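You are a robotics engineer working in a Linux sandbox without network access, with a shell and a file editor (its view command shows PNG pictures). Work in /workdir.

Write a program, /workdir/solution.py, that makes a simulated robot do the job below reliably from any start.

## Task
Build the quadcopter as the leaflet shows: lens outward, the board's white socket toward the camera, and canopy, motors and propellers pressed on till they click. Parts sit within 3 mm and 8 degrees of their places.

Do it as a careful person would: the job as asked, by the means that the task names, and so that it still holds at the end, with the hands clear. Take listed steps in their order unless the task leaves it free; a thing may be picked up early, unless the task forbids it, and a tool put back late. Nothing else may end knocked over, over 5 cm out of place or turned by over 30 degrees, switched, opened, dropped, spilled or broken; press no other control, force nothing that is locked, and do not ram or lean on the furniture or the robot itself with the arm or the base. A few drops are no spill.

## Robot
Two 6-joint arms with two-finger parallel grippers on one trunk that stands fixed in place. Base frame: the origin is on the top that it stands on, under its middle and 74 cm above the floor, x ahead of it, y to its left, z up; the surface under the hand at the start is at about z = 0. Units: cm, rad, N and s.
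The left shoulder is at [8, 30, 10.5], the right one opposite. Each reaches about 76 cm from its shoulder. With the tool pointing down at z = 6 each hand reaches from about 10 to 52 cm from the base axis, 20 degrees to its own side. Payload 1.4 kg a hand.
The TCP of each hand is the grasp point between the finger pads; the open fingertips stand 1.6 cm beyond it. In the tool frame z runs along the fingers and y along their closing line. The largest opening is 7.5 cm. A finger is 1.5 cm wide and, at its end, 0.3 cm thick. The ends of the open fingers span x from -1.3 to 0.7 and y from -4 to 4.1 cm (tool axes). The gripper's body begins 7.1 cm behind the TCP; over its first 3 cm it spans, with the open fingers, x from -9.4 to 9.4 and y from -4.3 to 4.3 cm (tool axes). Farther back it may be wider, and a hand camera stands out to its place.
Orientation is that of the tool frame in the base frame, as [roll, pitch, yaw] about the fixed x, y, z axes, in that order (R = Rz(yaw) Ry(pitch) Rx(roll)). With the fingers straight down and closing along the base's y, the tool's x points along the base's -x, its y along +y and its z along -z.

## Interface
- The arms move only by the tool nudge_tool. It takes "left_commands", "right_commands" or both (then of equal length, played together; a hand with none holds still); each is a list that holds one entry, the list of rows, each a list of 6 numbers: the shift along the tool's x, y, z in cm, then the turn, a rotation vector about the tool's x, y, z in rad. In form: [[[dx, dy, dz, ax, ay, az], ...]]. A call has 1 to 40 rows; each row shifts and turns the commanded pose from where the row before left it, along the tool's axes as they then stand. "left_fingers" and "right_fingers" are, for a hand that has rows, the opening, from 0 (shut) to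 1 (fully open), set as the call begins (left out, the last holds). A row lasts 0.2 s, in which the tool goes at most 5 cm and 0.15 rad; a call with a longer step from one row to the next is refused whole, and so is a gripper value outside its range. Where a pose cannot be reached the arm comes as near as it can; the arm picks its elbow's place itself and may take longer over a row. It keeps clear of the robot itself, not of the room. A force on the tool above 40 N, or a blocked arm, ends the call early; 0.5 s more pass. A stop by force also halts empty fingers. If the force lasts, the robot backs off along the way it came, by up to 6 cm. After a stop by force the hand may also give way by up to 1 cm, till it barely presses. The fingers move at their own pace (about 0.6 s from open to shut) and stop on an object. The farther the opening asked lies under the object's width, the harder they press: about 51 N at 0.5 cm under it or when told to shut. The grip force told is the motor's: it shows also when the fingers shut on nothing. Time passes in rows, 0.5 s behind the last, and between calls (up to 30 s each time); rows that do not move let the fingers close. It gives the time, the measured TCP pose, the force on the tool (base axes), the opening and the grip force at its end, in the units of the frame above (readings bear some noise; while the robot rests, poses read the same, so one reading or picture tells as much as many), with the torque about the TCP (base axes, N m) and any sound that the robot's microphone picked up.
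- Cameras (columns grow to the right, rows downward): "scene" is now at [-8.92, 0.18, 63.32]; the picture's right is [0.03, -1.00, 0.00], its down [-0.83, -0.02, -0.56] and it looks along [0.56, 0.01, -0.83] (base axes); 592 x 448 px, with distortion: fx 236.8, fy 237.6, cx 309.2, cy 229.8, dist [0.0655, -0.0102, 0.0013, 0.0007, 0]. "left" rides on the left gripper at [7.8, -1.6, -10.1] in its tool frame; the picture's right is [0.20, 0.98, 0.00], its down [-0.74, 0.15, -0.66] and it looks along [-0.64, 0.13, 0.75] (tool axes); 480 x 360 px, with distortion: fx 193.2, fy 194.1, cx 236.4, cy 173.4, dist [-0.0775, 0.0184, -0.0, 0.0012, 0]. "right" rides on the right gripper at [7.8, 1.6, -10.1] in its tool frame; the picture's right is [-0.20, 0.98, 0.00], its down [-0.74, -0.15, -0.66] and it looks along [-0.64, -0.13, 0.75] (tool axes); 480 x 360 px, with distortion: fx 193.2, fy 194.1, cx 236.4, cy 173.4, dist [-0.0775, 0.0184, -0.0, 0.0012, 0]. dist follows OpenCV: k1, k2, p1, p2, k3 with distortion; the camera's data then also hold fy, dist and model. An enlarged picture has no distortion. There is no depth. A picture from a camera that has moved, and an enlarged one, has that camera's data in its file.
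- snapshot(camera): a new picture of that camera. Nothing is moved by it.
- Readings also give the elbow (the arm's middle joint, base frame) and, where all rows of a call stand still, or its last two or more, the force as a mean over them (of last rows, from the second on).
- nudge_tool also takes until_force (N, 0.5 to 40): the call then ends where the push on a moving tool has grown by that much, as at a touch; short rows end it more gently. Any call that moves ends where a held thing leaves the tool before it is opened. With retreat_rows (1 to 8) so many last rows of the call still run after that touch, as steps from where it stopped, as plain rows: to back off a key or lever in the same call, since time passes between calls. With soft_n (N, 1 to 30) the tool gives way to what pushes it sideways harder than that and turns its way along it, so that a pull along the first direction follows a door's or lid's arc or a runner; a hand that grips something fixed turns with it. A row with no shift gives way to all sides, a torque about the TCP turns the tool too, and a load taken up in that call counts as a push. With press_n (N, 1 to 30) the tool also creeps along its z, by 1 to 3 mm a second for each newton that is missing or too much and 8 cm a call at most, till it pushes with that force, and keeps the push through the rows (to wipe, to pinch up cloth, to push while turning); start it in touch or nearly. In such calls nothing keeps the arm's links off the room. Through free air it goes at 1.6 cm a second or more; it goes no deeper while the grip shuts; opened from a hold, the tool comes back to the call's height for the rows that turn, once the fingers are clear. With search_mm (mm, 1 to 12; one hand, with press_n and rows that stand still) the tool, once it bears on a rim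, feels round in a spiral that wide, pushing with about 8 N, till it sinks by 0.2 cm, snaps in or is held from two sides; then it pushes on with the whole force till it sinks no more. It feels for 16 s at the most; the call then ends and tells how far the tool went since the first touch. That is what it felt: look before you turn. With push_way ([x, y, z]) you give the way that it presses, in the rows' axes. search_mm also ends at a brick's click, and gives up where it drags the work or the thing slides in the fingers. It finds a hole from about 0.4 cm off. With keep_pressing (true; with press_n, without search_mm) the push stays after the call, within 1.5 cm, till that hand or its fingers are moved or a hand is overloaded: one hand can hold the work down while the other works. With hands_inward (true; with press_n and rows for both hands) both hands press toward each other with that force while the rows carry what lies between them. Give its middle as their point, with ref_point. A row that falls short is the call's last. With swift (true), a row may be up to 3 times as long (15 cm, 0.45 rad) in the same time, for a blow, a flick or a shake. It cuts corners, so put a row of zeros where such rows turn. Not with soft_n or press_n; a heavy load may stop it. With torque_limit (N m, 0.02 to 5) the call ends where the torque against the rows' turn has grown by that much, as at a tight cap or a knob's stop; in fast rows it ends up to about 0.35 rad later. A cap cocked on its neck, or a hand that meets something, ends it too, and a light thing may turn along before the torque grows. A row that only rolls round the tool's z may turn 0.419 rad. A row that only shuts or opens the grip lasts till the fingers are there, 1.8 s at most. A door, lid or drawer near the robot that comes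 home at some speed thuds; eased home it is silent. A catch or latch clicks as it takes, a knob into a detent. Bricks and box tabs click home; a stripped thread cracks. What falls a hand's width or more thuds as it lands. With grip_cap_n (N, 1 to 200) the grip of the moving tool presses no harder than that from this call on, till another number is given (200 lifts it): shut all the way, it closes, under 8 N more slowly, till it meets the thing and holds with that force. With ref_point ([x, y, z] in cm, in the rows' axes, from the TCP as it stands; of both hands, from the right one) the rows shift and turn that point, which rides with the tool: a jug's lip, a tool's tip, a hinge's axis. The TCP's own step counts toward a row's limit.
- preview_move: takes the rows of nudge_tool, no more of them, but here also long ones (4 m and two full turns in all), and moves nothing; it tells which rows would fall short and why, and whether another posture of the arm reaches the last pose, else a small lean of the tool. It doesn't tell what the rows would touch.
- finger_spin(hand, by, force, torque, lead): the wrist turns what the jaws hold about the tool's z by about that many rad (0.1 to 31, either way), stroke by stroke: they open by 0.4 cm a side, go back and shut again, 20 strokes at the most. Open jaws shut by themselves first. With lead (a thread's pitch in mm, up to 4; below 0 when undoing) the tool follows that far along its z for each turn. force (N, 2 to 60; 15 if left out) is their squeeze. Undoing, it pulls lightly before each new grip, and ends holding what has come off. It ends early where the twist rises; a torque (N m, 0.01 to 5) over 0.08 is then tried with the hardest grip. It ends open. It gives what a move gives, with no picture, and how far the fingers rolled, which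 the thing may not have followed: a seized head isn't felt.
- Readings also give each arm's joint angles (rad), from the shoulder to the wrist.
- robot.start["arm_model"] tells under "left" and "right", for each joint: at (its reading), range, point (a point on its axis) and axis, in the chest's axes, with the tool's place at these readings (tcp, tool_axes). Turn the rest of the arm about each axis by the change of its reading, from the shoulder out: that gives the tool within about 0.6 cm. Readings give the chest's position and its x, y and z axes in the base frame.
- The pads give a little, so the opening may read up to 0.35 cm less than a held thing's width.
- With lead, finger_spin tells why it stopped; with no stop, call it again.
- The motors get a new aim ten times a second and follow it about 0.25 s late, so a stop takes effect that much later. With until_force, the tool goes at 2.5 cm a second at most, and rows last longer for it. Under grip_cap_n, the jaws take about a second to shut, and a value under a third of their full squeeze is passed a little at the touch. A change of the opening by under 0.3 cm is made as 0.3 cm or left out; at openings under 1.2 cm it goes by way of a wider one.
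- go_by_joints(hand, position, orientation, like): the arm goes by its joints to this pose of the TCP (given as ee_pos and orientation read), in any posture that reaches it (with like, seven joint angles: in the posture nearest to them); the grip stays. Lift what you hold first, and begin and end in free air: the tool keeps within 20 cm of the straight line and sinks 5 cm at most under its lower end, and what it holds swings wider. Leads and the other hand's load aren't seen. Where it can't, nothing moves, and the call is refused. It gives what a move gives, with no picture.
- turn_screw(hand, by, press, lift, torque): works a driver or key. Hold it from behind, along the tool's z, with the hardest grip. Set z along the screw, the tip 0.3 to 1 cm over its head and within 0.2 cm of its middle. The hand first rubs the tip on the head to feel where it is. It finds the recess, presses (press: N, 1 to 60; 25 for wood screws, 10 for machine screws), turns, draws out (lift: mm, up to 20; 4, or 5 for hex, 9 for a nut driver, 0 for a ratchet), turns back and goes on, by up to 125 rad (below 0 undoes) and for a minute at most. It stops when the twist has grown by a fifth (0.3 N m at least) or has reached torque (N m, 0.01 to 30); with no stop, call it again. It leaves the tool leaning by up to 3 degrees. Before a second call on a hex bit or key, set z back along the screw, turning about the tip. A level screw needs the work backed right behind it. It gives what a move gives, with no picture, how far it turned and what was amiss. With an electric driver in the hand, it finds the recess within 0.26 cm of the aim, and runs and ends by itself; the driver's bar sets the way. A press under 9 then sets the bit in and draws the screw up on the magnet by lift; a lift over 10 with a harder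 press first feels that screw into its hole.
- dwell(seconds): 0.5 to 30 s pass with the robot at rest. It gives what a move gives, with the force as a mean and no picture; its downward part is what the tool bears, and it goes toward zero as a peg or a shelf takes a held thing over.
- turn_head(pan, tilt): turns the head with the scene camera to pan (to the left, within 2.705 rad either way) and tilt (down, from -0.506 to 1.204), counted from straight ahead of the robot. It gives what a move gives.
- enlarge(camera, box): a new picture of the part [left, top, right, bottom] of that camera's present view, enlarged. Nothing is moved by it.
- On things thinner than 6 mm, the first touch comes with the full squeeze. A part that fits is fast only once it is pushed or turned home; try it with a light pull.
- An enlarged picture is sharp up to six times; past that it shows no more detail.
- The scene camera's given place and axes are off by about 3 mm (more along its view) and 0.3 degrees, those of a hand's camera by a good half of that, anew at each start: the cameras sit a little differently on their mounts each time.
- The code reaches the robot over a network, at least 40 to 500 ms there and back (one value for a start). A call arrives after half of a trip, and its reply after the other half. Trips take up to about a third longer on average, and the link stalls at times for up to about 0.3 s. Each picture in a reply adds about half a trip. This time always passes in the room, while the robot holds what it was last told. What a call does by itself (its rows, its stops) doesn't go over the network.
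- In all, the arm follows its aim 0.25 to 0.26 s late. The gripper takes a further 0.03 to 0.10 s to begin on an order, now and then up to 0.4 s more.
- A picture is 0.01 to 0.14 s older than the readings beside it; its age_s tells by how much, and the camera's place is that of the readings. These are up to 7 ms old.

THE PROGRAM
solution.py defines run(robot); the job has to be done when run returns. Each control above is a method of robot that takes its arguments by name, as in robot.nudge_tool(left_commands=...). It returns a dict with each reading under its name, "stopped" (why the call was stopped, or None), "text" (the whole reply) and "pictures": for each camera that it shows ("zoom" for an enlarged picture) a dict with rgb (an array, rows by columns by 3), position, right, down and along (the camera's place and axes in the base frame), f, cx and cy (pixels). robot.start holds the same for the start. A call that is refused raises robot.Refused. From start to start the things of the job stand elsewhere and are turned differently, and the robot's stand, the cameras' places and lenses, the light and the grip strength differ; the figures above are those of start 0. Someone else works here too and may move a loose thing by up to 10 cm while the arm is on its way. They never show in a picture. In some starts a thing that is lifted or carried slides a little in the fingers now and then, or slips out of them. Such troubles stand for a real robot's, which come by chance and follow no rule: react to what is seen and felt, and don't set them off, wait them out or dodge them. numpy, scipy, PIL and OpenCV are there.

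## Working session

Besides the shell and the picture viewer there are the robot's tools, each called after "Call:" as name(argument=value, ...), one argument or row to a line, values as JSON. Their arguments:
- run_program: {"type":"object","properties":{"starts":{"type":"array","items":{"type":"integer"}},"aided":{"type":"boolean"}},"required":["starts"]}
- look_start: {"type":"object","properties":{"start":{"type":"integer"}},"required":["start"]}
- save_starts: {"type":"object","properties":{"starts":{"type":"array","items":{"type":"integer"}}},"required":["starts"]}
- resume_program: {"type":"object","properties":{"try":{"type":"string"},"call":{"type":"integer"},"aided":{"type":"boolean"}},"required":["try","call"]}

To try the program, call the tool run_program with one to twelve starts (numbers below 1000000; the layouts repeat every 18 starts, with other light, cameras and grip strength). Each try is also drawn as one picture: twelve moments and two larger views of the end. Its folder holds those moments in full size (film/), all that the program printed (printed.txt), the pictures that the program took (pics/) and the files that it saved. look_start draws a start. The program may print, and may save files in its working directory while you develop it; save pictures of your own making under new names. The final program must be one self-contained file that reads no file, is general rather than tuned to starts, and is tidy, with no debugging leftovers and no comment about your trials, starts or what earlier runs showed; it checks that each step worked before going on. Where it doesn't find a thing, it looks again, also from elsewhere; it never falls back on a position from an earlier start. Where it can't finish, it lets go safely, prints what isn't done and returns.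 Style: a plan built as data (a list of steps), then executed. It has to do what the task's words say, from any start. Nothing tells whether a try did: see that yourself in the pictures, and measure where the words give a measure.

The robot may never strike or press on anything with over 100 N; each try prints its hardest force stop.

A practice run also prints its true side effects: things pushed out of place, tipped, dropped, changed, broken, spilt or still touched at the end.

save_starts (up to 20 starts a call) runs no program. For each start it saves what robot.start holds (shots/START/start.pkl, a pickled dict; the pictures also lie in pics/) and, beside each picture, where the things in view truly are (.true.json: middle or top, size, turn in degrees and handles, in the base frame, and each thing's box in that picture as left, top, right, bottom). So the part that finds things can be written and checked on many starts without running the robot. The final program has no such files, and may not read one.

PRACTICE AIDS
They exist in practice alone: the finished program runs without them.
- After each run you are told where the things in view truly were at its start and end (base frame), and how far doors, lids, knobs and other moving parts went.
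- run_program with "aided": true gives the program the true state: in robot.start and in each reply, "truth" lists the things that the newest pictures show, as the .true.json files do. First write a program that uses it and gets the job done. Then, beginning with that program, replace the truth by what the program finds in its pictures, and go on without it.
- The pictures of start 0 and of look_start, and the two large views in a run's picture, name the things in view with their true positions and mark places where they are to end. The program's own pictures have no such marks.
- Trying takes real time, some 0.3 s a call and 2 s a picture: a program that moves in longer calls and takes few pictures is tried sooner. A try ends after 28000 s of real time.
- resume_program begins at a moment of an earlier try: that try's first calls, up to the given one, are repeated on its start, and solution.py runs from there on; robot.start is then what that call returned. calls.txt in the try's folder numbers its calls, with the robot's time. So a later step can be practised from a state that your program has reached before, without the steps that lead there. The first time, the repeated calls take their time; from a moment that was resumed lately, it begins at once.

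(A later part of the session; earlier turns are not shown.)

View /workdir/tmp/a.png

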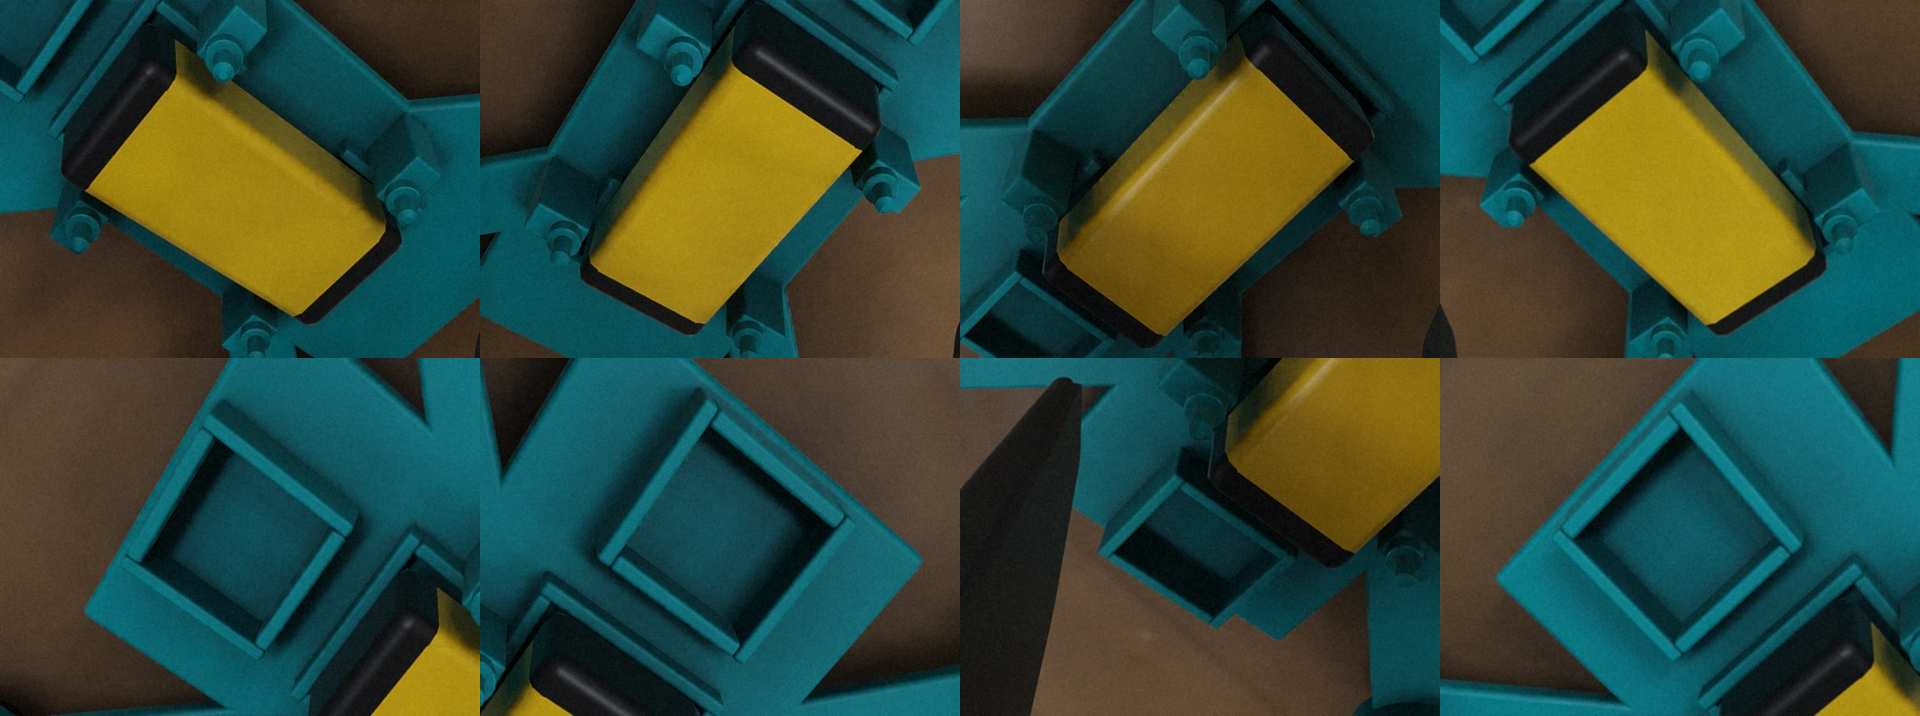

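```bash
cd /workdir; ls; wc -l src/*.py dev/*.py; cat src/a_geometry.py src/b_shapes.py
```

```text
dev
mont.py
pics
runs
shots
solution.py
src
start0
tmp
  179 src/a_geometry.py
  109 src/b_shapes.py
  210 src/c_fitting.py
  186 src/d_arms.py
  268 src/e_planning.py
  184 src/g_skills.py
   18 dev/an1.py
   79 dev/devtools.py
   32 dev/exp1.py
   37 dev/exp2.py
   70 dev/harness.py
   36 dev/kin.py
   48 dev/lib0.py
   91 dev/models0.py
   23 dev/plan_test.py
   18 dev/rect.py
    6 dev/sf.py
   15 dev/show.py
 1609 total
import itertools
from collections import namedtuple
from functools import lru_cache

import cv2
import numpy as np
from scipy.spatial import ConvexHull
from scipy.spatial.distance import cdist
from scipy.spatial.transform import Rotation

# ---------------------------------------------------------------- poses (cm, rad)

PI = np.pi
UP = np.array([0.0, 0.0, 1.0])


def rot_x(a):
    c, s = np.cos(a), np.sin(a)
    return np.array([[1, 0, 0], [0, c, -s], [0, s, c]])


def rot_y(a):
    c, s = np.cos(a), np.sin(a)
    return np.array([[c, 0, s], [0, 1, 0], [-s, 0, c]])


def rot_z(a):
    c, s = np.cos(a), np.sin(a)
    return np.array([[c, -s, 0], [s, c, 0], [0, 0, 1]])


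def rot(vector):
    return cv2.Rodrigues(np.asarray(vector, float))[0]


def rotvec(matrix):
    return Rotation.from_matrix(matrix).as_rotvec()


def pose(place=(0, 0, 0), turn=None):
    result = np.eye(4)
    result[:3, 3] = place
    if turn is not None:
        result[:3, :3] = turn
    return result


def inv(t):
    return pose(-t[:3, :3].T @ t[:3, 3], t[:3, :3].T)


def apply(t, points):
    return np.asarray(points, float) @ t[:3, :3].T + t[:3, 3]


def norm(vector):
    return float(np.linalg.norm(vector))


def unit(vectors):
    return vectors / np.maximum(np.linalg.norm(vectors, axis=-1, keepdims=True), 1e-9)


def wrap(angle, period=2 * PI):
    return (angle + period / 2) % period - period / 2


def raised(t, height):
    return pose((0, 0, height)) @ t


def stepped(t, step):
    """Shifts a pose by step[:3] and turns it about its own origin by step[3:], both in the outer axes."""
    return pose(t[:3, 3] + step[:3], rot(step[3:]) @ t[:3, :3])


def step_between(a, b):
    return np.r_[b[:3, 3] - a[:3, 3], rotvec(b[:3, :3] @ a[:3, :3].T)]


def turn_onto(a, b):
    """The least rotation that takes direction a to direction b."""
    axis = np.cross(a, b)
    if norm(axis) < 1e-9:
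        return np.eye(3) if np.dot(a, b) > 0 else rot(PI * unit(np.cross(a, np.roll(a, 1) + 0.1)))
    return rot(unit(axis) * np.arctan2(norm(axis), np.dot(a, b)))


def yaw_of(t):
    return float(np.arctan2(t[1, 0], t[0, 0]))


def tilt_of(t):
    return float(np.arccos(np.clip(t[2, 2], -1, 1)))


# ---------------------------------------------------------------- shapes

class Solid:
    """A convex piece of one paint. Only the outline of a smooth piece makes edges in a picture."""

    def __init__(self, points, paint, smooth=False, faint=False):
        points = np.asarray(points, float)
        hull = ConvexHull(points)
        self.paint, self.faint = paint, faint
        self.corners = points[hull.vertices]
        self.planes = hull.equations[np.unique(hull.equations.round(4) + 0.0, axis=0, return_index=True)[1]]
        ends, faces = [], []
        for i, (triangle, neighbours) in enumerate(zip(hull.simplices, hull.neighbors)):
            for k, j in enumerate(neighbours):
                if j > i and hull.equations[i, :3] @ hull.equations[j, :3] < 0.9999:
                    ends.append(points[np.delete(triangle, k)])
                    faces.append(hull.equations[[i, j], :3])
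        self.ends, self.faces = np.array(ends), np.array(faces)
        self.sharp = ((self.faces[:, 0] * self.faces[:, 1]).sum(1) < 0.9) & (not smooth)


class Shape:
    """A rigid thing made of solids."""

    def __init__(self, solids):
        self.solids = solids
        self.paints = np.array([s.paint for s in solids])
        self.faint = np.array([s.faint for s in solids])
        self.corners = np.vstack([s.corners for s in solids])
        self.outer = self.corners[ConvexHull(self.corners).vertices]
        self.middle = (self.corners.min(0) + self.corners.max(0)) / 2
        self.radius = float(np.linalg.norm(self.corners - self.middle, axis=1).max())
        self.balls = np.array([[*s.corners.mean(0), np.linalg.norm(s.corners - s.corners.mean(0), axis=1).max()]
                               for s in solids])
        self.ends = np.vstack([s.ends for s in solids])
        self.faces = np.vstack([s.faces for s in solids])
        self.sharp = np.concatenate([s.sharp for s in solids])
        self.owner = np.concatenate([np.full(len(s.ends), i) for i, s in enumerate(solids)])

    def cast(self, origin, rays):
        """For unit rays from one origin: the distance to the first solid hit, its index and its normal there."""
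        depth, which, normal = np.full(len(rays), np.inf), np.full(len(rays), -1), np.zeros((len(rays), 3))
        offsets = self.balls[:, :3] - origin
        passes = (offsets ** 2).sum(1) - (rays @ offsets.T) ** 2 < self.balls[:, 3] ** 2
        for i in np.flatnonzero(passes.any(0)):
            rows, planes = np.flatnonzero(passes[:, i]), self.solids[i].planes
            slope = rays[rows] @ planes[:, :3].T
            slope[np.abs(slope) < 1e-9] = 1e-9
            cross = -(planes[:, :3] @ origin + planes[:, 3]) / slope
            entries = np.where(slope < 0, cross, -np.inf)
            near, far = entries.max(1), np.where(slope > 0, cross, np.inf).min(1)
            hit = (near < far) & (near > 0) & (near < depth[rows])
            depth[rows[hit]], which[rows[hit]] = near[hit], i
            normal[rows[hit]] = planes[entries[hit].argmax(1), :3]
        return depth, which, normal

    def distance(self, points, enough):
        """How near the nearest of some points comes to the shape (negative inside it), if nearer than enough."""
        near = cdist(points, self.balls[:, :3]) < self.balls[:, 3] + enough
        for i in np.flatnonzero(near.any(0)):
            planes = self.solids[i].planes
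            enough = min(enough, (points[near[:, i]] @ planes[:, :3].T + planes[:, 3]).max(1).min())
        return float(enough)


def box(xs, ys, zs, rounding=0.0):
    corners = np.array(list(itertools.product(sorted(xs), sorted(ys), sorted(zs))), float)
    if not rounding:
        return corners
    octant = unit(np.array([p for p in itertools.product(range(4), repeat=3) if sum(p) == 3], float))
    signs = np.sign(corners - corners.mean(0))
    return np.vstack([c + s * rounding * (octant - 1) for c, s in zip(corners, signs)])


def lathe(profile, x=0.0, y=0.0, sides=28):
    """Points of a body turned about an upright axis; the profile lists (radius, height)."""
    angles = np.arange(sides) * 2 * PI / sides
    ring = np.c_[np.cos(angles), np.sin(angles)] * (1 + (PI / sides) ** 2 / 3)
    return np.vstack([np.c_[ring * radius + (x, y), np.full(sides, z)] for radius, z in profile])


def both(half):
    return -half, half
# The frame's nose, with the pocket for the camera, points along its -y. Every part has z = 0 at its underside.
CORNERS = [(-1, -1), (1, -1), (1, 1), (-1, 1)]
CUP, DECK, POCKET = 6.2, 1.5, -4.6


def frame_shape():
    deck, pocket = (1.2, DECK), (DECK, 2.34)
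    solids = [Solid(box(both(2.59), (-5.9, 5.59), deck), "teal")]
    for sx, sy in CORNERS:
        x, y, px, py = sx * CUP, sy * CUP, sx * 1.85, sy * 1.85
        solids += [
            Solid(lathe([(1.217, 1.15), (1.217, 2.46)], x, y), "teal"),
            Solid(lathe([(1.02, 2.45), (1.02, 2.462)], x, y), "hollow", faint=True),
            Solid(lathe([(0.4, 0), (0.55, 1.15)], x, y, 12), "foot", smooth=True, faint=True),
            Solid(box((1.5, 7.8), both(0.692), deck) @ rot_z(np.arctan2(sy, sx)).T, "teal"),
            Solid(box((sx * 1.32, sx * 1.5), (sy * 1.11, sy * 2.99), (DECK, 2.02)), "teal"),
            Solid(box((sx * 1.56, sx * 2.49), (sy * 1.56, sy * 2.14), (DECK, 3.19)), "teal"),
            Solid(lathe([(0.26, 3.19), (0.26, 3.46)], px, py, 12), "teal"),
            Solid(lathe([(0.15, 3.46), (0.15, 3.9), (0.03, 4.04)], px, py, 12), "teal", smooth=True)]
    for s in (-1, 1):
        solids += [
            Solid(box(both(1.5), (s * 2.82, s * 2.99), (DECK, 2.02)), "teal"),
            Solid(box((s * 1.02, s * 1.2), (POCKET - 1.15, POCKET + 1.15), pocket), "teal"),
            Solid(box(both(1.2), (POCKET + s * 0.96, POCKET + s * 1.15), pocket), "teal")]
    return Shape(solids)


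def battery_shape():
    shell = box(both(1.235), both(2.75), (0.02, 1.54), 0.19)
    solids = [Solid(box(both(1.215), both(2.25), (0.04, 1.52), 0.06), "yellow", smooth=True)]
    for s in (-1, 1):
        solids.append(Solid(np.c_[shell[:, 0], s * np.maximum(shell[:, 1], 2.25), shell[:, 2]], "black", smooth=True))
    return Shape(solids)


def board_shape():
    solids = [Solid(box(both(2.2), both(2.2), (0, 0.155)), "green"),
              Solid(box(both(0.89), both(0.79), (0.1, 1.145)), "grey"),
              Solid(box(both(0.8), (-2.05, -1.46), (0.155, 0.54)), "white")]
    solids += [Solid(lathe([(0.205, 0.15), (0.205, 0.157)], sx * 1.85, sy * 1.85, 16), "hollow", faint=True)
               for sx, sy in CORNERS]
    solids += [Solid(box(both(0.2), both(0.2), (0.155, 0.23)) + (x, y, 0), "black")
               for x in (-1.5, 1.5) for y in (-0.7, 0, 0.7)]
    return Shape(solids)


def canopy_shape():
    return Shape([Solid(np.vstack([box(both(2.5), both(2.5), (0, 1.75)), box(both(1.7), both(1.7), (1.75, 2.46))]),
                        "white")])


def camera_shape():
    lens = lathe([(0.61, 0.8), (0.61, 1.81)]) @ rot_x(PI / 2).T + (0, 0, 1.54)
    return Shape([Solid(box(both(0.95), both(0.8), (0, 2.29)), "grey"), Solid(lens, "black")])


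def motor_shape():
    return Shape([Solid(lathe([(0.79, 0), (0.9, 0.11), (0.9, 1.11)]), "black", smooth=True),
                  Solid(lathe([(0.9, 1.11), (0.9, 2.14), (0.84, 2.2)]), "red", smooth=True),
                  Solid(lathe([(0.23, 2.2), (0.23, 2.95), (0.18, 3.01)], sides=16), "grey", smooth=True)])


def propeller_shape(paint, handed):
    stations = [(0.55, 0.45, 0.65), (1.2, 0.59, 0.58), (2.0, 0.69, 0.5), (2.8, 0.705, 0.42), (3.6, 0.615, 0.34),
                (4.4, 0.445, 0.26)]
    cuts = [box((x, x), both(chord), both(0.04))[:4] @ rot_x(handed * twist).T + (0, 0, 0.7)
            for x, chord, twist in stations]
    blades = [Solid(np.vstack(pair) @ rot_z(side).T, paint, smooth=True)
              for side in (0, PI) for pair in zip(cuts, cuts[1:])]
    return Shape([Solid(lathe([(0.75, 0), (0.75, 1.1)]), paint)] + blades)


# Cuts through a finger in the tool's axes: z, the x of its two edges, its pad's and its back's distance from the jaw.
FINGER_CUTS = [(1.6, 0.45, -0.35, 0.02, 0.12), (1.45, 0.62, -0.45, 0, 0.24), (0.7, 0.7, -1.1, 0, 0.34),
               (-0.3, 0.7, -1.8, 0, 0.51), (-1.6, 0.7, -2.9, 0.06, 0.81), (-3.2, 0.7, -4.4, 0.16, 1.48),
               (-4.6, 0.7, -6.4, 0.24, 2.09), (-6.0, 0.7, -9.4, 0.3, 2.3)]


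@lru_cache(maxsize=64)
def finger_shape(width, paint="finger", swell=0.0, cuts=len(FINGER_CUTS)):
    solids = []
    for s in (-1, 1):
        rings = [[(x, s * (width / 2 + y), z + swell) for x, y in (
            (front + swell, pad - swell), (front + swell, back + swell),
            (rear - swell, pad - swell), (rear - swell, 0.7 * back + swell))]
            for z, front, rear, pad, back in FINGER_CUTS[:cuts]]
        solids += [Solid(a + b, paint, smooth=True) for a, b in zip(rings, rings[1:])]
    return Shape(solids)


def leaflet_shape():
    return Shape([Solid(np.vstack([box(both(9.65), both(21), (0, 0.1)), box(both(0.1), both(21), (0, 26.5))]), "paper")])


def robot_shape():
    """The mast of the scene camera and the arms' feet."""
    solids = [Solid(lathe([(5.2, 0), (5.2, 1.5)], sides=12), "robot"), Solid(box((-12, 3.6), both(3.6), (0, 60)), "robot")]
    for y in both(30):
        solids += [Solid(box((1.5, 10.5), (y - 10.3, y + 10.3), (0, 0.6)), "robot"),
                   Solid(lathe([(5, 0), (6.5, 8), (6.5, 15)], 6, y, 12), "robot")]
    return Shape(solids)


SHAPES = {"frame": frame_shape(), "battery": battery_shape(), "board": board_shape(), "canopy": canopy_shape(),
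          "camera": camera_shape(), "motor": motor_shape(),
          "orange": propeller_shape("orange", 1), "blue": propeller_shape("blue", -1),
          "rest": Shape([Solid(box(both(3), both(3), (0, 1.3)), "pine")]),
          "plank": Shape([Solid(box(both(11), both(5.5), (0, 0.9)), "pine")]),
          "leaflet": leaflet_shape(), "robot": robot_shape()}
```

```bash
cd /workdir; cat src/c_fitting.py src/d_arms.py
```

```text
# ---------------------------------------------------------------- pictures

def chroma(rgb):
    """Log ratios of red and of blue to green, and the log brightness."""
    log = np.log(np.asarray(rgb, np.float32) + 8)
    return log[..., 0] - log[..., 1], log[..., 2] - log[..., 1], log.max(-1)


def ramp(value, low, high):
    return np.clip((value - low) / (high - low), 0, 1)


def neutral(u, v):
    return ramp(u - v, 0.36, 0.2) * ramp(u, -0.35, -0.2) * ramp(v, 0.4, 0.25)


# How much a colour looks like each paint, from 0 to 1.
PAINTS = {
    "teal": lambda u, v, y: ramp(u, -0.25, -0.55) * ramp(v, -0.28, -0.14) * ramp(v, 0.5, 0.35),
    "green": lambda u, v, y: ramp(u, -0.2, -0.5) * ramp(v, -0.1, -0.22),
    "blue": lambda u, v, y: ramp(v, 0.3, 0.55),
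    "yellow": lambda u, v, y: ramp(v, -0.75, -1.05) * ramp(u, 0.6, 0.45),
    "orange": lambda u, v, y: ramp(u, 0.45, 0.65) * ramp(v, -0.3, -0.5),
    "red": lambda u, v, y: ramp(u, 0.55, 0.9) * ramp(v, -0.5, -0.3),
    "white": lambda u, v, y: neutral(u, v) * ramp(y, 4.2, 4.6),
    "grey": lambda u, v, y: neutral(u, v),
    "black": lambda u, v, y: neutral(u, v) * ramp(y, 4.5, 4.1),
    "pine": lambda u, v, y: ramp(y, 4.8, 5.05) * ramp(v, -0.15, -0.25) * ramp(v, -0.9, -0.7) * ramp(u, 0.5, 0.35),
}


class Picture:
    """An undistorted picture with its camera's pose; `hidden` lists (shape, pose) of what rides with the camera."""

    def __init__(self, data, gain=1.0, hidden=()):
        self.rgb = np.asarray(data["rgb"], np.float32) * np.float32(gain)
        self.height, self.width = self.rgb.shape[:2]
        self.f, self.centre = float(data["f"]), np.array([data["cx"], data["cy"]], float) - 0.5
        left, _, right = np.linalg.svd(np.array([data["right"], data["down"], data["along"]], float).T)
        self.pose = pose(data["position"], left @ right)
        self.hidden = list(hidden)
        self.smooth = cv2.GaussianBlur(self.rgb, (0, 0), 0.9)
        self.chroma = chroma(self.smooth)
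        self.maps = {}

    def paint(self, name, blur=0):
        if (name, blur) not in self.maps:
            self.maps[name, blur] = (cv2.GaussianBlur(self.paint(name), (0, 0), blur) if blur
                                     else PAINTS[name](*self.chroma).astype(np.float32))
        return self.maps[name, blur]

    def project(self, points):
        local = apply(inv(self.pose), points)
        return local[..., :2] / np.maximum(local[..., 2:], 1e-3) * self.f + self.centre

    def rays(self, pixels):
        flat = (np.asarray(pixels, float) - self.centre) / self.f
        return unit(np.concatenate([flat, np.ones_like(flat[..., :1])], -1)) @ self.pose[:3, :3].T

    def on_level(self, pixels, height):
        rays = self.rays(pixels)
        return self.pose[:3, 3] + rays * ((height - self.pose[2, 3]) / np.minimum(rays[..., 2:], -1e-3))

    def inside(self, pixels, border=3):
        return ((pixels >= border) & (pixels <= np.array([self.width, self.height]) - 1 - border)).all(-1)

    def scale(self, point):
        """Pixels per cm at a point."""
        return self.f / max((point - self.pose[:3, 3]) @ self.pose[:3, 2], 1.0)

    def look_up(self, pixels, scene):
        """What the rays through pixels meet first: distance, index into scene, paint and normal."""
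        rays, count = self.rays(pixels), len(pixels)
        depth, body = np.full(count, np.inf), np.full(count, -1)
        paint, normal = np.full(count, "", "U8"), np.zeros((count, 3))
        for i, (shape, place) in enumerate(scene):
            d, solid, n = shape.cast(apply(inv(place), self.pose[:3, 3]), rays @ place[:3, :3])
            hit = d < depth
            depth[hit], body[hit], paint[hit] = d[hit], i, shape.paints[solid[hit]]
            normal[hit] = n[hit] @ place[:3, :3].T
        return depth, body, paint, normal


def sample(image, pixels):
    pixels = np.asarray(pixels, np.float32)
    return cv2.remap(image, pixels[..., 0], pixels[..., 1], cv2.INTER_LINEAR, borderMode=cv2.BORDER_REPLICATE)


# ---------------------------------------------------------------- fitting shapes to the edges in pictures

Outline = namedtuple("Outline", "points pixels normals inner outer weights")
Fit = namedtuple("Fit", "pose match seen spread")


def outline(picture, shape, place, others=(), count=500, border=3):
    """Points on the edges that a picture would show of a shape, with the paints on their two sides."""
    eye = apply(inv(place), picture.pose[:3, 3])
    facing = np.einsum("efk,ek->ef", shape.faces, eye - shape.ends.mean(1)) > 0
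    edges = np.flatnonzero((facing[:, 0] != facing[:, 1]) | (facing.all(1) & shape.sharp))
    ends = picture.project(apply(place, shape.ends[edges]))
    near = ((ends.max(1) > -40) & (ends.min(1) < np.array([picture.width, picture.height]) + 40)).all(1)
    lengths = np.minimum(np.linalg.norm(ends[:, 1] - ends[:, 0], axis=1), 2000) * near
    total = np.cumsum(lengths)
    marks = np.arange(1.0, total[-1], max(total[-1] / (2 * count), 2.0))
    index = np.searchsorted(total, marks)
    share = ((total[index] - marks) / lengths[index])[:, None]
    chosen = edges[index]
    points = apply(place, shape.ends[chosen, 0] * share + shape.ends[chosen, 1] * (1 - share))
    pixels = picture.project(points)
    normals = unit(ends[index, 1] - ends[index, 0])[:, ::-1] * (1, -1)
    outward = picture.project(points + 0.01 * shape.faces[chosen].sum(1) @ place[:3, :3].T) - pixels
    normals *= np.where((outward * normals).sum(1) < 0, -1, 1)[:, None]
    keep = picture.inside(pixels, border)
    points, pixels, normals, chosen = points[keep], pixels[keep], normals[keep], chosen[keep]

    scene = [(shape, place), *others, *picture.hidden]
    reach = np.linalg.norm(points - picture.pose[:3, 3], axis=1)
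    offset = normals * (0.012 * picture.f / reach)[:, None]
    depth_in, body_in, inner, normal_in = picture.look_up(pixels - offset, scene)
    depth_out, body_out, outer, normal_out = picture.look_up(pixels + offset, scene)
    keep = (body_in == 0) & (np.abs(depth_in - reach) < 0.25) & ((body_out <= 0) | (depth_out > reach))
    same = inner == outer
    flush = same & ((normal_in * normal_out).sum(1) > 0.9) & (np.abs(depth_out - reach) < 0.25)
    keep &= ~flush & (np.minimum(depth_out, depth_in) > reach - 0.25) & (outer != "finger")
    weights = np.where(same, 0.3, 1.0) * np.where(shape.faint[shape.owner[chosen]], 0.3, 1.0)
    return Outline(points[keep], pixels[keep], normals[keep], inner[keep], outer[keep], weights[keep])


def paint_step(picture, line, inside, outside, blur=0):
    """How well the paints at pixels inside and outside the outline's points differ as they should."""
    result = np.zeros(inside.shape[:2], np.float32)
    for inner, outer in set(zip(line.inner, line.outer)):
        rows = (line.inner == inner) & (line.outer == outer)
        signs = [(name, sign) for name, sign in ((inner, 1), (outer, -1)) if name in PAINTS and inner != outer]
        for name, sign in signs:
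            image = picture.paint(name, blur)
            result[rows] += sign * (sample(image, inside[rows]) - sample(image, outside[rows])) / len(signs)
    return result


def edge_candidates(picture, line, reach, keep=4):
    """The likeliest edges along each normal of an outline: their offsets in pixels and their strengths."""
    steps = np.arange(-reach - 2, reach + 3)
    along = line.pixels[:, None] + steps[:, None] * line.normals[:, None]
    side = 1.2 * line.normals[:, None, ::-1] * (1, -1)
    profile = sum(sample(picture.smooth, along + k * side) for k in (-1, 0, 1)) / 3
    slope = np.linalg.norm(profile[:, 2:] - profile[:, :-2], axis=2)
    before, middle, after = slope[:, :-2], slope[:, 1:-1], slope[:, 2:]
    spots, gap = along[:, 2:-2], 2.5 * line.normals[:, None]
    painted = np.isin(line.inner, list(PAINTS)) & (line.inner != line.outer)
    likely = np.where(painted[:, None], 0.08 + np.clip(paint_step(picture, line, spots - gap, spots + gap), 0, 1), 0.6)
    strength = ramp(middle, 2, 14) * likely * ((middle >= before) & (middle > after) & picture.inside(spots))
    peak = steps[2:-2] + np.clip(0.5 * (before - after) / np.minimum(before - 2 * middle + after, -1e-6), -0.5, 0.5)
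    best = np.argsort(-strength, axis=1)[:, :keep]
    return np.take_along_axis(peak, best, 1), np.take_along_axis(strength, best, 1)


def slopes(picture, line, centre):
    """How far each point of an outline moves along its normal as the shape shifts and turns about centre."""
    local = apply(inv(picture.pose), line.points)
    push = np.c_[line.normals, -(line.normals * local[:, :2]).sum(1) / local[:, 2]] * (picture.f / local[:, 2:])
    push = push @ picture.pose[:3, :3].T
    return np.c_[push, np.cross(line.points - centre, push)]


def fit_edges(pictures, shape, start, doubt, others=(), reaches=(12, 5, 3), expected=None, count=500):
    """Moves a shape till its edges lie on those in the pictures. doubt: the spread (6) round the expected pose."""
    place, expected = start, start if expected is None else expected
    prior = np.diag(1 / np.square(doubt)) if np.ndim(doubt) == 1 else np.linalg.inv(doubt)
    for reach in reaches:
        lines = [(p, line) for p in pictures if len((line := outline(p, shape, place, others, count)).points)]
        if not lines:
            return Fit(place, 0.0, 0, np.linalg.inv(prior))
        found = [edge_candidates(p, line, reach) for p, line in lines]
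        offsets, strengths = np.vstack([f[0] for f in found]), np.vstack([f[1] for f in found])
        jacobian = np.vstack([slopes(p, line, place[:3, 3]) for p, line in lines])
        weights = np.concatenate([line.weights for _, line in lines])
        trust = weights * min(1.0, 60 / weights.sum())
        drift, step = step_between(expected, place), np.zeros(6)
        for width in np.geomspace(reach / 1.5, max(reach / 6, 0.9), 8).repeat(2):
            votes = strengths * np.exp(-0.5 * ((offsets - (jacobian @ step)[:, None]) / width) ** 2)
            support = votes.sum(1)
            aim = (votes * offsets).sum(1) / (support + 1e-9)
            pull = trust * support / (support + 0.15) / max(width / 1.5, 0.7) ** 2
            information = jacobian.T @ (jacobian * pull[:, None]) + prior
            step = np.linalg.solve(information, jacobian.T @ (pull * aim) - prior @ drift)
        place = stepped(place, step)
    match = float(weights @ np.minimum(2 * support, 1) / weights.sum())
    return Fit(place, match, float(weights.sum()), np.linalg.inv(information))


def slide_onto(picture, shape, start, span, others=()):
    """Shifts a shape across the view, by up to span cm, to where its paints show best. Gives the pose and a score."""
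    middle = apply(start, shape.middle)
    scale = picture.scale(middle)
    line = outline(picture, shape, start, others, count=200, border=-span * scale)
    rows = np.flatnonzero(np.isin(line.inner, list(PAINTS)) & (line.inner != line.outer))
    if len(rows) < 8:
        return start, 0.0
    line = Outline(*(field[rows] for field in line))
    pitch = max(0.12 * scale, span * scale / 16, 1.5)
    ticks = np.arange(-round(span * scale / pitch), round(span * scale / pitch) + 1) * pitch
    shifts = np.stack(np.meshgrid(ticks, ticks), -1).reshape(-1, 2)
    spots, gap = line.pixels[:, None] + shifts, 1.2 * pitch * line.normals[:, None]
    steps = paint_step(picture, line, spots - gap, spots + gap, max(round(pitch / 2), 1)) * picture.inside(spots)
    scores = line.weights @ steps / line.weights.sum()
    best = np.argmax(scores * (1 - 0.15 * (shifts ** 2).sum(1) / (span * scale) ** 2))
    eye = picture.pose[:3, 3]
    moved = eye + picture.rays(picture.project(middle) + shifts[best]) * norm(middle - eye)
    return pose(moved - middle) @ start, float(scores[best])
# ---------------------------------------------------------------- the arms

class Trouble(Exception):
    """A step did not go as it should."""


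SIDES = {"left": 1, "right": -1}
LOWEST = np.array([-2.58, -1.536, 0.45, -1.536, 0.035, -2.059])
HIGHEST = np.array([2.58, 2.059, 3.054, 1.536, 3.107, 2.059])
UPPER_ARM, FOREARM, WRIST = np.array([0, 0, 26.4]), np.array([24.5, 0, 6.0]), np.array([7.4, 0, 0])
HAND, HAND_AXES = np.array([4.4, 0, 16.63]), rot_y(PI / 2)
MOUNTS = {"left": pose((7.78, -1.6, -10.11), rot((-0.5992, -0.4879, 1.3039))),
          "right": pose((7.78, 1.6, -10.11), rot((-0.5135, -0.633, 1.69)))}
SLACK = np.array([0.011, 0.008, 0.01, 0.02, 0.02, 0.03])  # more than the play and the sticking of each joint
PARKED = np.array([0, -0.55, 1.5, 1.35, PI / 2, 0])  # folded high, out of the scene camera's way
STILL = [0.0] * 6


def down(yaw):
    """Fingers straight down, the hand's camera on the side opposite to yaw."""
    return rot_z(yaw) @ np.diag([-1.0, 1, -1])


def shoulder(sign):
    return np.array([6, 30 * sign, 10.5])


def forward(sign, joints):
    turn = rot_z(-sign * joints[0])
    place = shoulder(sign) + 2 * turn[:, 0]
    for angle, link in ((joints[1], UPPER_ARM), (joints[2] - PI / 2, FOREARM), (joints[3], WRIST)):
        turn = turn @ rot_y(angle)
        place = place + turn @ link
    turn = turn @ rot_z(sign * (joints[4] - PI / 2)) @ rot_x(-sign * joints[5]) @ HAND_AXES
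    return pose(place + turn @ HAND, turn)


def inverse(sign, tool):
    """The joints for a tool pose, elbow up. Out of reach, the elbow comes out straight and so beyond its limit."""
    wrist = tool[:3, 3] - tool[:3, :3] @ HAND - shoulder(sign)
    yaw = np.arctan2(wrist[1], wrist[0])
    hand = rot_z(-yaw) @ tool[:3, :3] @ HAND_AXES.T
    swing, pitch = np.arcsin(np.clip(hand[1, 0], -1, 1)), wrap(np.arctan2(-hand[2, 0], hand[0, 0]) - PI / 2) + PI / 2
    rest = rot_z(-swing) @ rot_y(-pitch) @ hand
    out, up = np.hypot(wrist[0], wrist[1]) - 2 - WRIST[0] * np.cos(pitch), wrist[2] + WRIST[0] * np.sin(pitch)
    upper, fore = UPPER_ARM[2], np.hypot(FOREARM[0], FOREARM[2])
    bend = np.arccos(np.clip((out ** 2 + up ** 2 - upper ** 2 - fore ** 2) / (2 * upper * fore), -1, 1))
    lift = np.arctan2(out, up) - np.arctan2(fore * np.sin(bend), upper + fore * np.cos(bend))
    elbow = bend + np.arctan2(FOREARM[2], FOREARM[0])
    return np.array([-sign * yaw, lift, elbow, pitch - lift - elbow + PI / 2, sign * swing + PI / 2,
                     -sign * np.arctan2(rest[2, 1], rest[1, 1])])


def room(joints):
    """How far the joints are from their nearest limit."""
    return float(min((joints - LOWEST).min(), (HIGHEST - joints).min()))


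def zoom_box(lens, camera, point, field):
    """The part of a camera's view, at most six times smaller than all of it, that spans field cm round a point."""
    local = apply(inv(camera), point)
    flat = local[:2] / max(local[2], 1.0)
    square = min(flat @ flat, 3.0)
    centre = flat * (1 + lens["dist"][0] * square + lens["dist"][1] * square ** 2) * lens["f"] + (lens["cx"], lens["cy"])
    whole = np.array(lens["rgb"].shape[1::-1])
    size = whole * np.clip(field * lens["f"] / max(local[2], 1.0) / whole[1], 1 / 6, 1)
    corner = np.clip(centre - size / 2, 0, whole - size)
    return [int(round(v)) for v in (*corner, *(corner + size))]


class Arm:
    """One arm. Its poses are true ones: the errors of its joint readings are learnt from what its camera sees."""

    def __init__(self, robot, side, lens):
        self.robot, self.side, self.sign, self.lens = robot, side, SIDES[side], lens
        self.reply, self.mount = robot.start, MOUNTS[side]
        self.errors = np.zeros(9)  # of the six joints, and of the shoulder's place
        self.doubt = np.diag(np.square([0.04] * 6 + [0.4, 0.4, 0.1]))
        self.load, self.grip = None, None  # the part that it holds, and that part's pose in the tool

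    @property
    def width(self):
        return float(self.reply[self.side + "_width"])

    @property
    def force(self):
        return np.array(self.reply[self.side + "_wrist_force"], float)

    @property
    def joints(self):
        turn = Rotation.from_euler("xyz", self.reply[self.side + "_orientation"]).as_matrix()
        return inverse(self.sign, pose(self.reply[self.side + "_ee_pos"], turn))

    @property
    def tool(self):
        return self.tool_at(self.joints)

    def tool_at(self, joints, errors=None):
        errors = self.errors if errors is None else errors
        return pose(errors[6:]) @ forward(self.sign, joints + errors[:6])

    def joints_for(self, tool):
        return inverse(self.sign, pose(-self.errors[6:]) @ tool) - self.errors[:6]

    def learn(self, seen, true, noise):
        """Corrects the errors, given where a thing was seen just now and where it truly is."""
        joints, in_hand = self.joints, inv(self.tool) @ seen
        self.doubt[:6, :6] += np.eye(6) * 0.001 ** 2
        errors = self.errors
        for _ in range(2):
            here = self.tool_at(joints, errors) @ in_hand
            slope = np.array([step_between(here, self.tool_at(joints, errors + 1e-4 * unit_step) @ in_hand)
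                              for unit_step in np.eye(9)]).T / 1e-4
            gain = self.doubt @ slope.T @ np.linalg.inv(slope @ self.doubt @ slope.T + np.diag(np.square(noise)))
            errors = self.errors + gain @ (step_between(here, true) + slope @ (errors - self.errors))
        self.errors, self.doubt = errors, self.doubt - gain @ slope @ self.doubt

    def look(self, point, field):
        reply = self.robot.enlarge(camera=self.side, box=zoom_box(self.lens, self.tool @ self.mount, point, field))
        picture = Picture(reply["pictures"]["zoom"], hidden=[(finger_shape(round(self.width, 2)), self.tool)])
        picture.pose = self.tool @ self.mount
        return picture

    def send(self, rows, opening=None, **options):
        if opening is not None:
            options[self.side + "_fingers"] = float(np.clip(opening / 7.5, 0, 1))
        try:
            self.reply = self.robot.nudge_tool(**{self.side + "_commands": [rows]}, **options)
        except self.robot.Refused as refusal:
            raise Trouble(f"a move was refused: {refusal}") from refusal
        return self.reply["stopped"]

    def rows_through(self, track):
        rows, here = [], forward(self.sign, self.joints)
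        for joints in track:
            there = forward(self.sign, joints)
            step = inv(here) @ there
            rows.append([float(v) for v in (*step[:3, 3], *rotvec(step[:3, :3]))])
            here = there
        return rows

    def follow(self, track, **options):
        rows = self.rows_through(track)
        for first in range(0, len(rows), 40):
            if stopped := self.send(rows[first:first + 40], **options):
                raise Trouble(f"the {self.side} arm was stopped: {stopped}")

    def line(self, start, goal, pace):
        """Joints along a straight way between two poses."""
        step = step_between(start, goal)
        count = int(max(norm(step[:3]) / pace, norm(step[3:]) / 0.1)) + 1
        track = [self.joints_for(stepped(start, step * k / count)) for k in range(1, count + 1)]
        if min(room(joints) for joints in track) < -0.15:
            raise Trouble(f"the {self.side} arm cannot reach that far")
        return track

    def arc(self, start, goal, pace):
        """Joints along an even turn of all joints."""
        marks = [forward(self.sign, joints) for joints in np.linspace(start, goal, 7)]
        steps = [step_between(a, b) for a, b in zip(marks, marks[1:])]
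        count = int(6 * max(max(norm(s[:3]) / pace, norm(s[3:]) / 0.13) for s in steps)) + 1
        return list(np.linspace(start, goal, count + 1)[1:])

    def glide(self, goal, pace=1.5, **options):
        self.follow(self.line(self.tool, goal, pace), **options)

    def rise(self, height, pace=1.5, **options):
        self.glide(raised(self.tool, height), pace, **options)

    def come_down(self, goal, height):
        """Comes to a pose from above with each joint always from the same side, so that it stops repeatably."""
        top = raised(goal, height)
        above = self.joints_for(top)
        swing = self.joints_for(goal) - above
        side = np.where(np.abs(swing) > 0.1 * SLACK, np.sign(swing), 1)
        aside = above - side * np.maximum(SLACK - np.abs(swing), 0)
        start = self.tool
        lifted = raised(start, max(top[2, 3] - start[2, 3], 0))
        self.follow(self.line(start, lifted, 1.5) + self.arc(self.joints_for(lifted), aside, 1.5) + [aside, above]
                    + self.line(top, goal, 0.8))

    def open(self, opening):
        self.send([STILL] * 2, opening, grip_cap_n=200)

    def shut(self, force):
        self.send([STILL] * 5, 0, grip_cap_n=force)
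```

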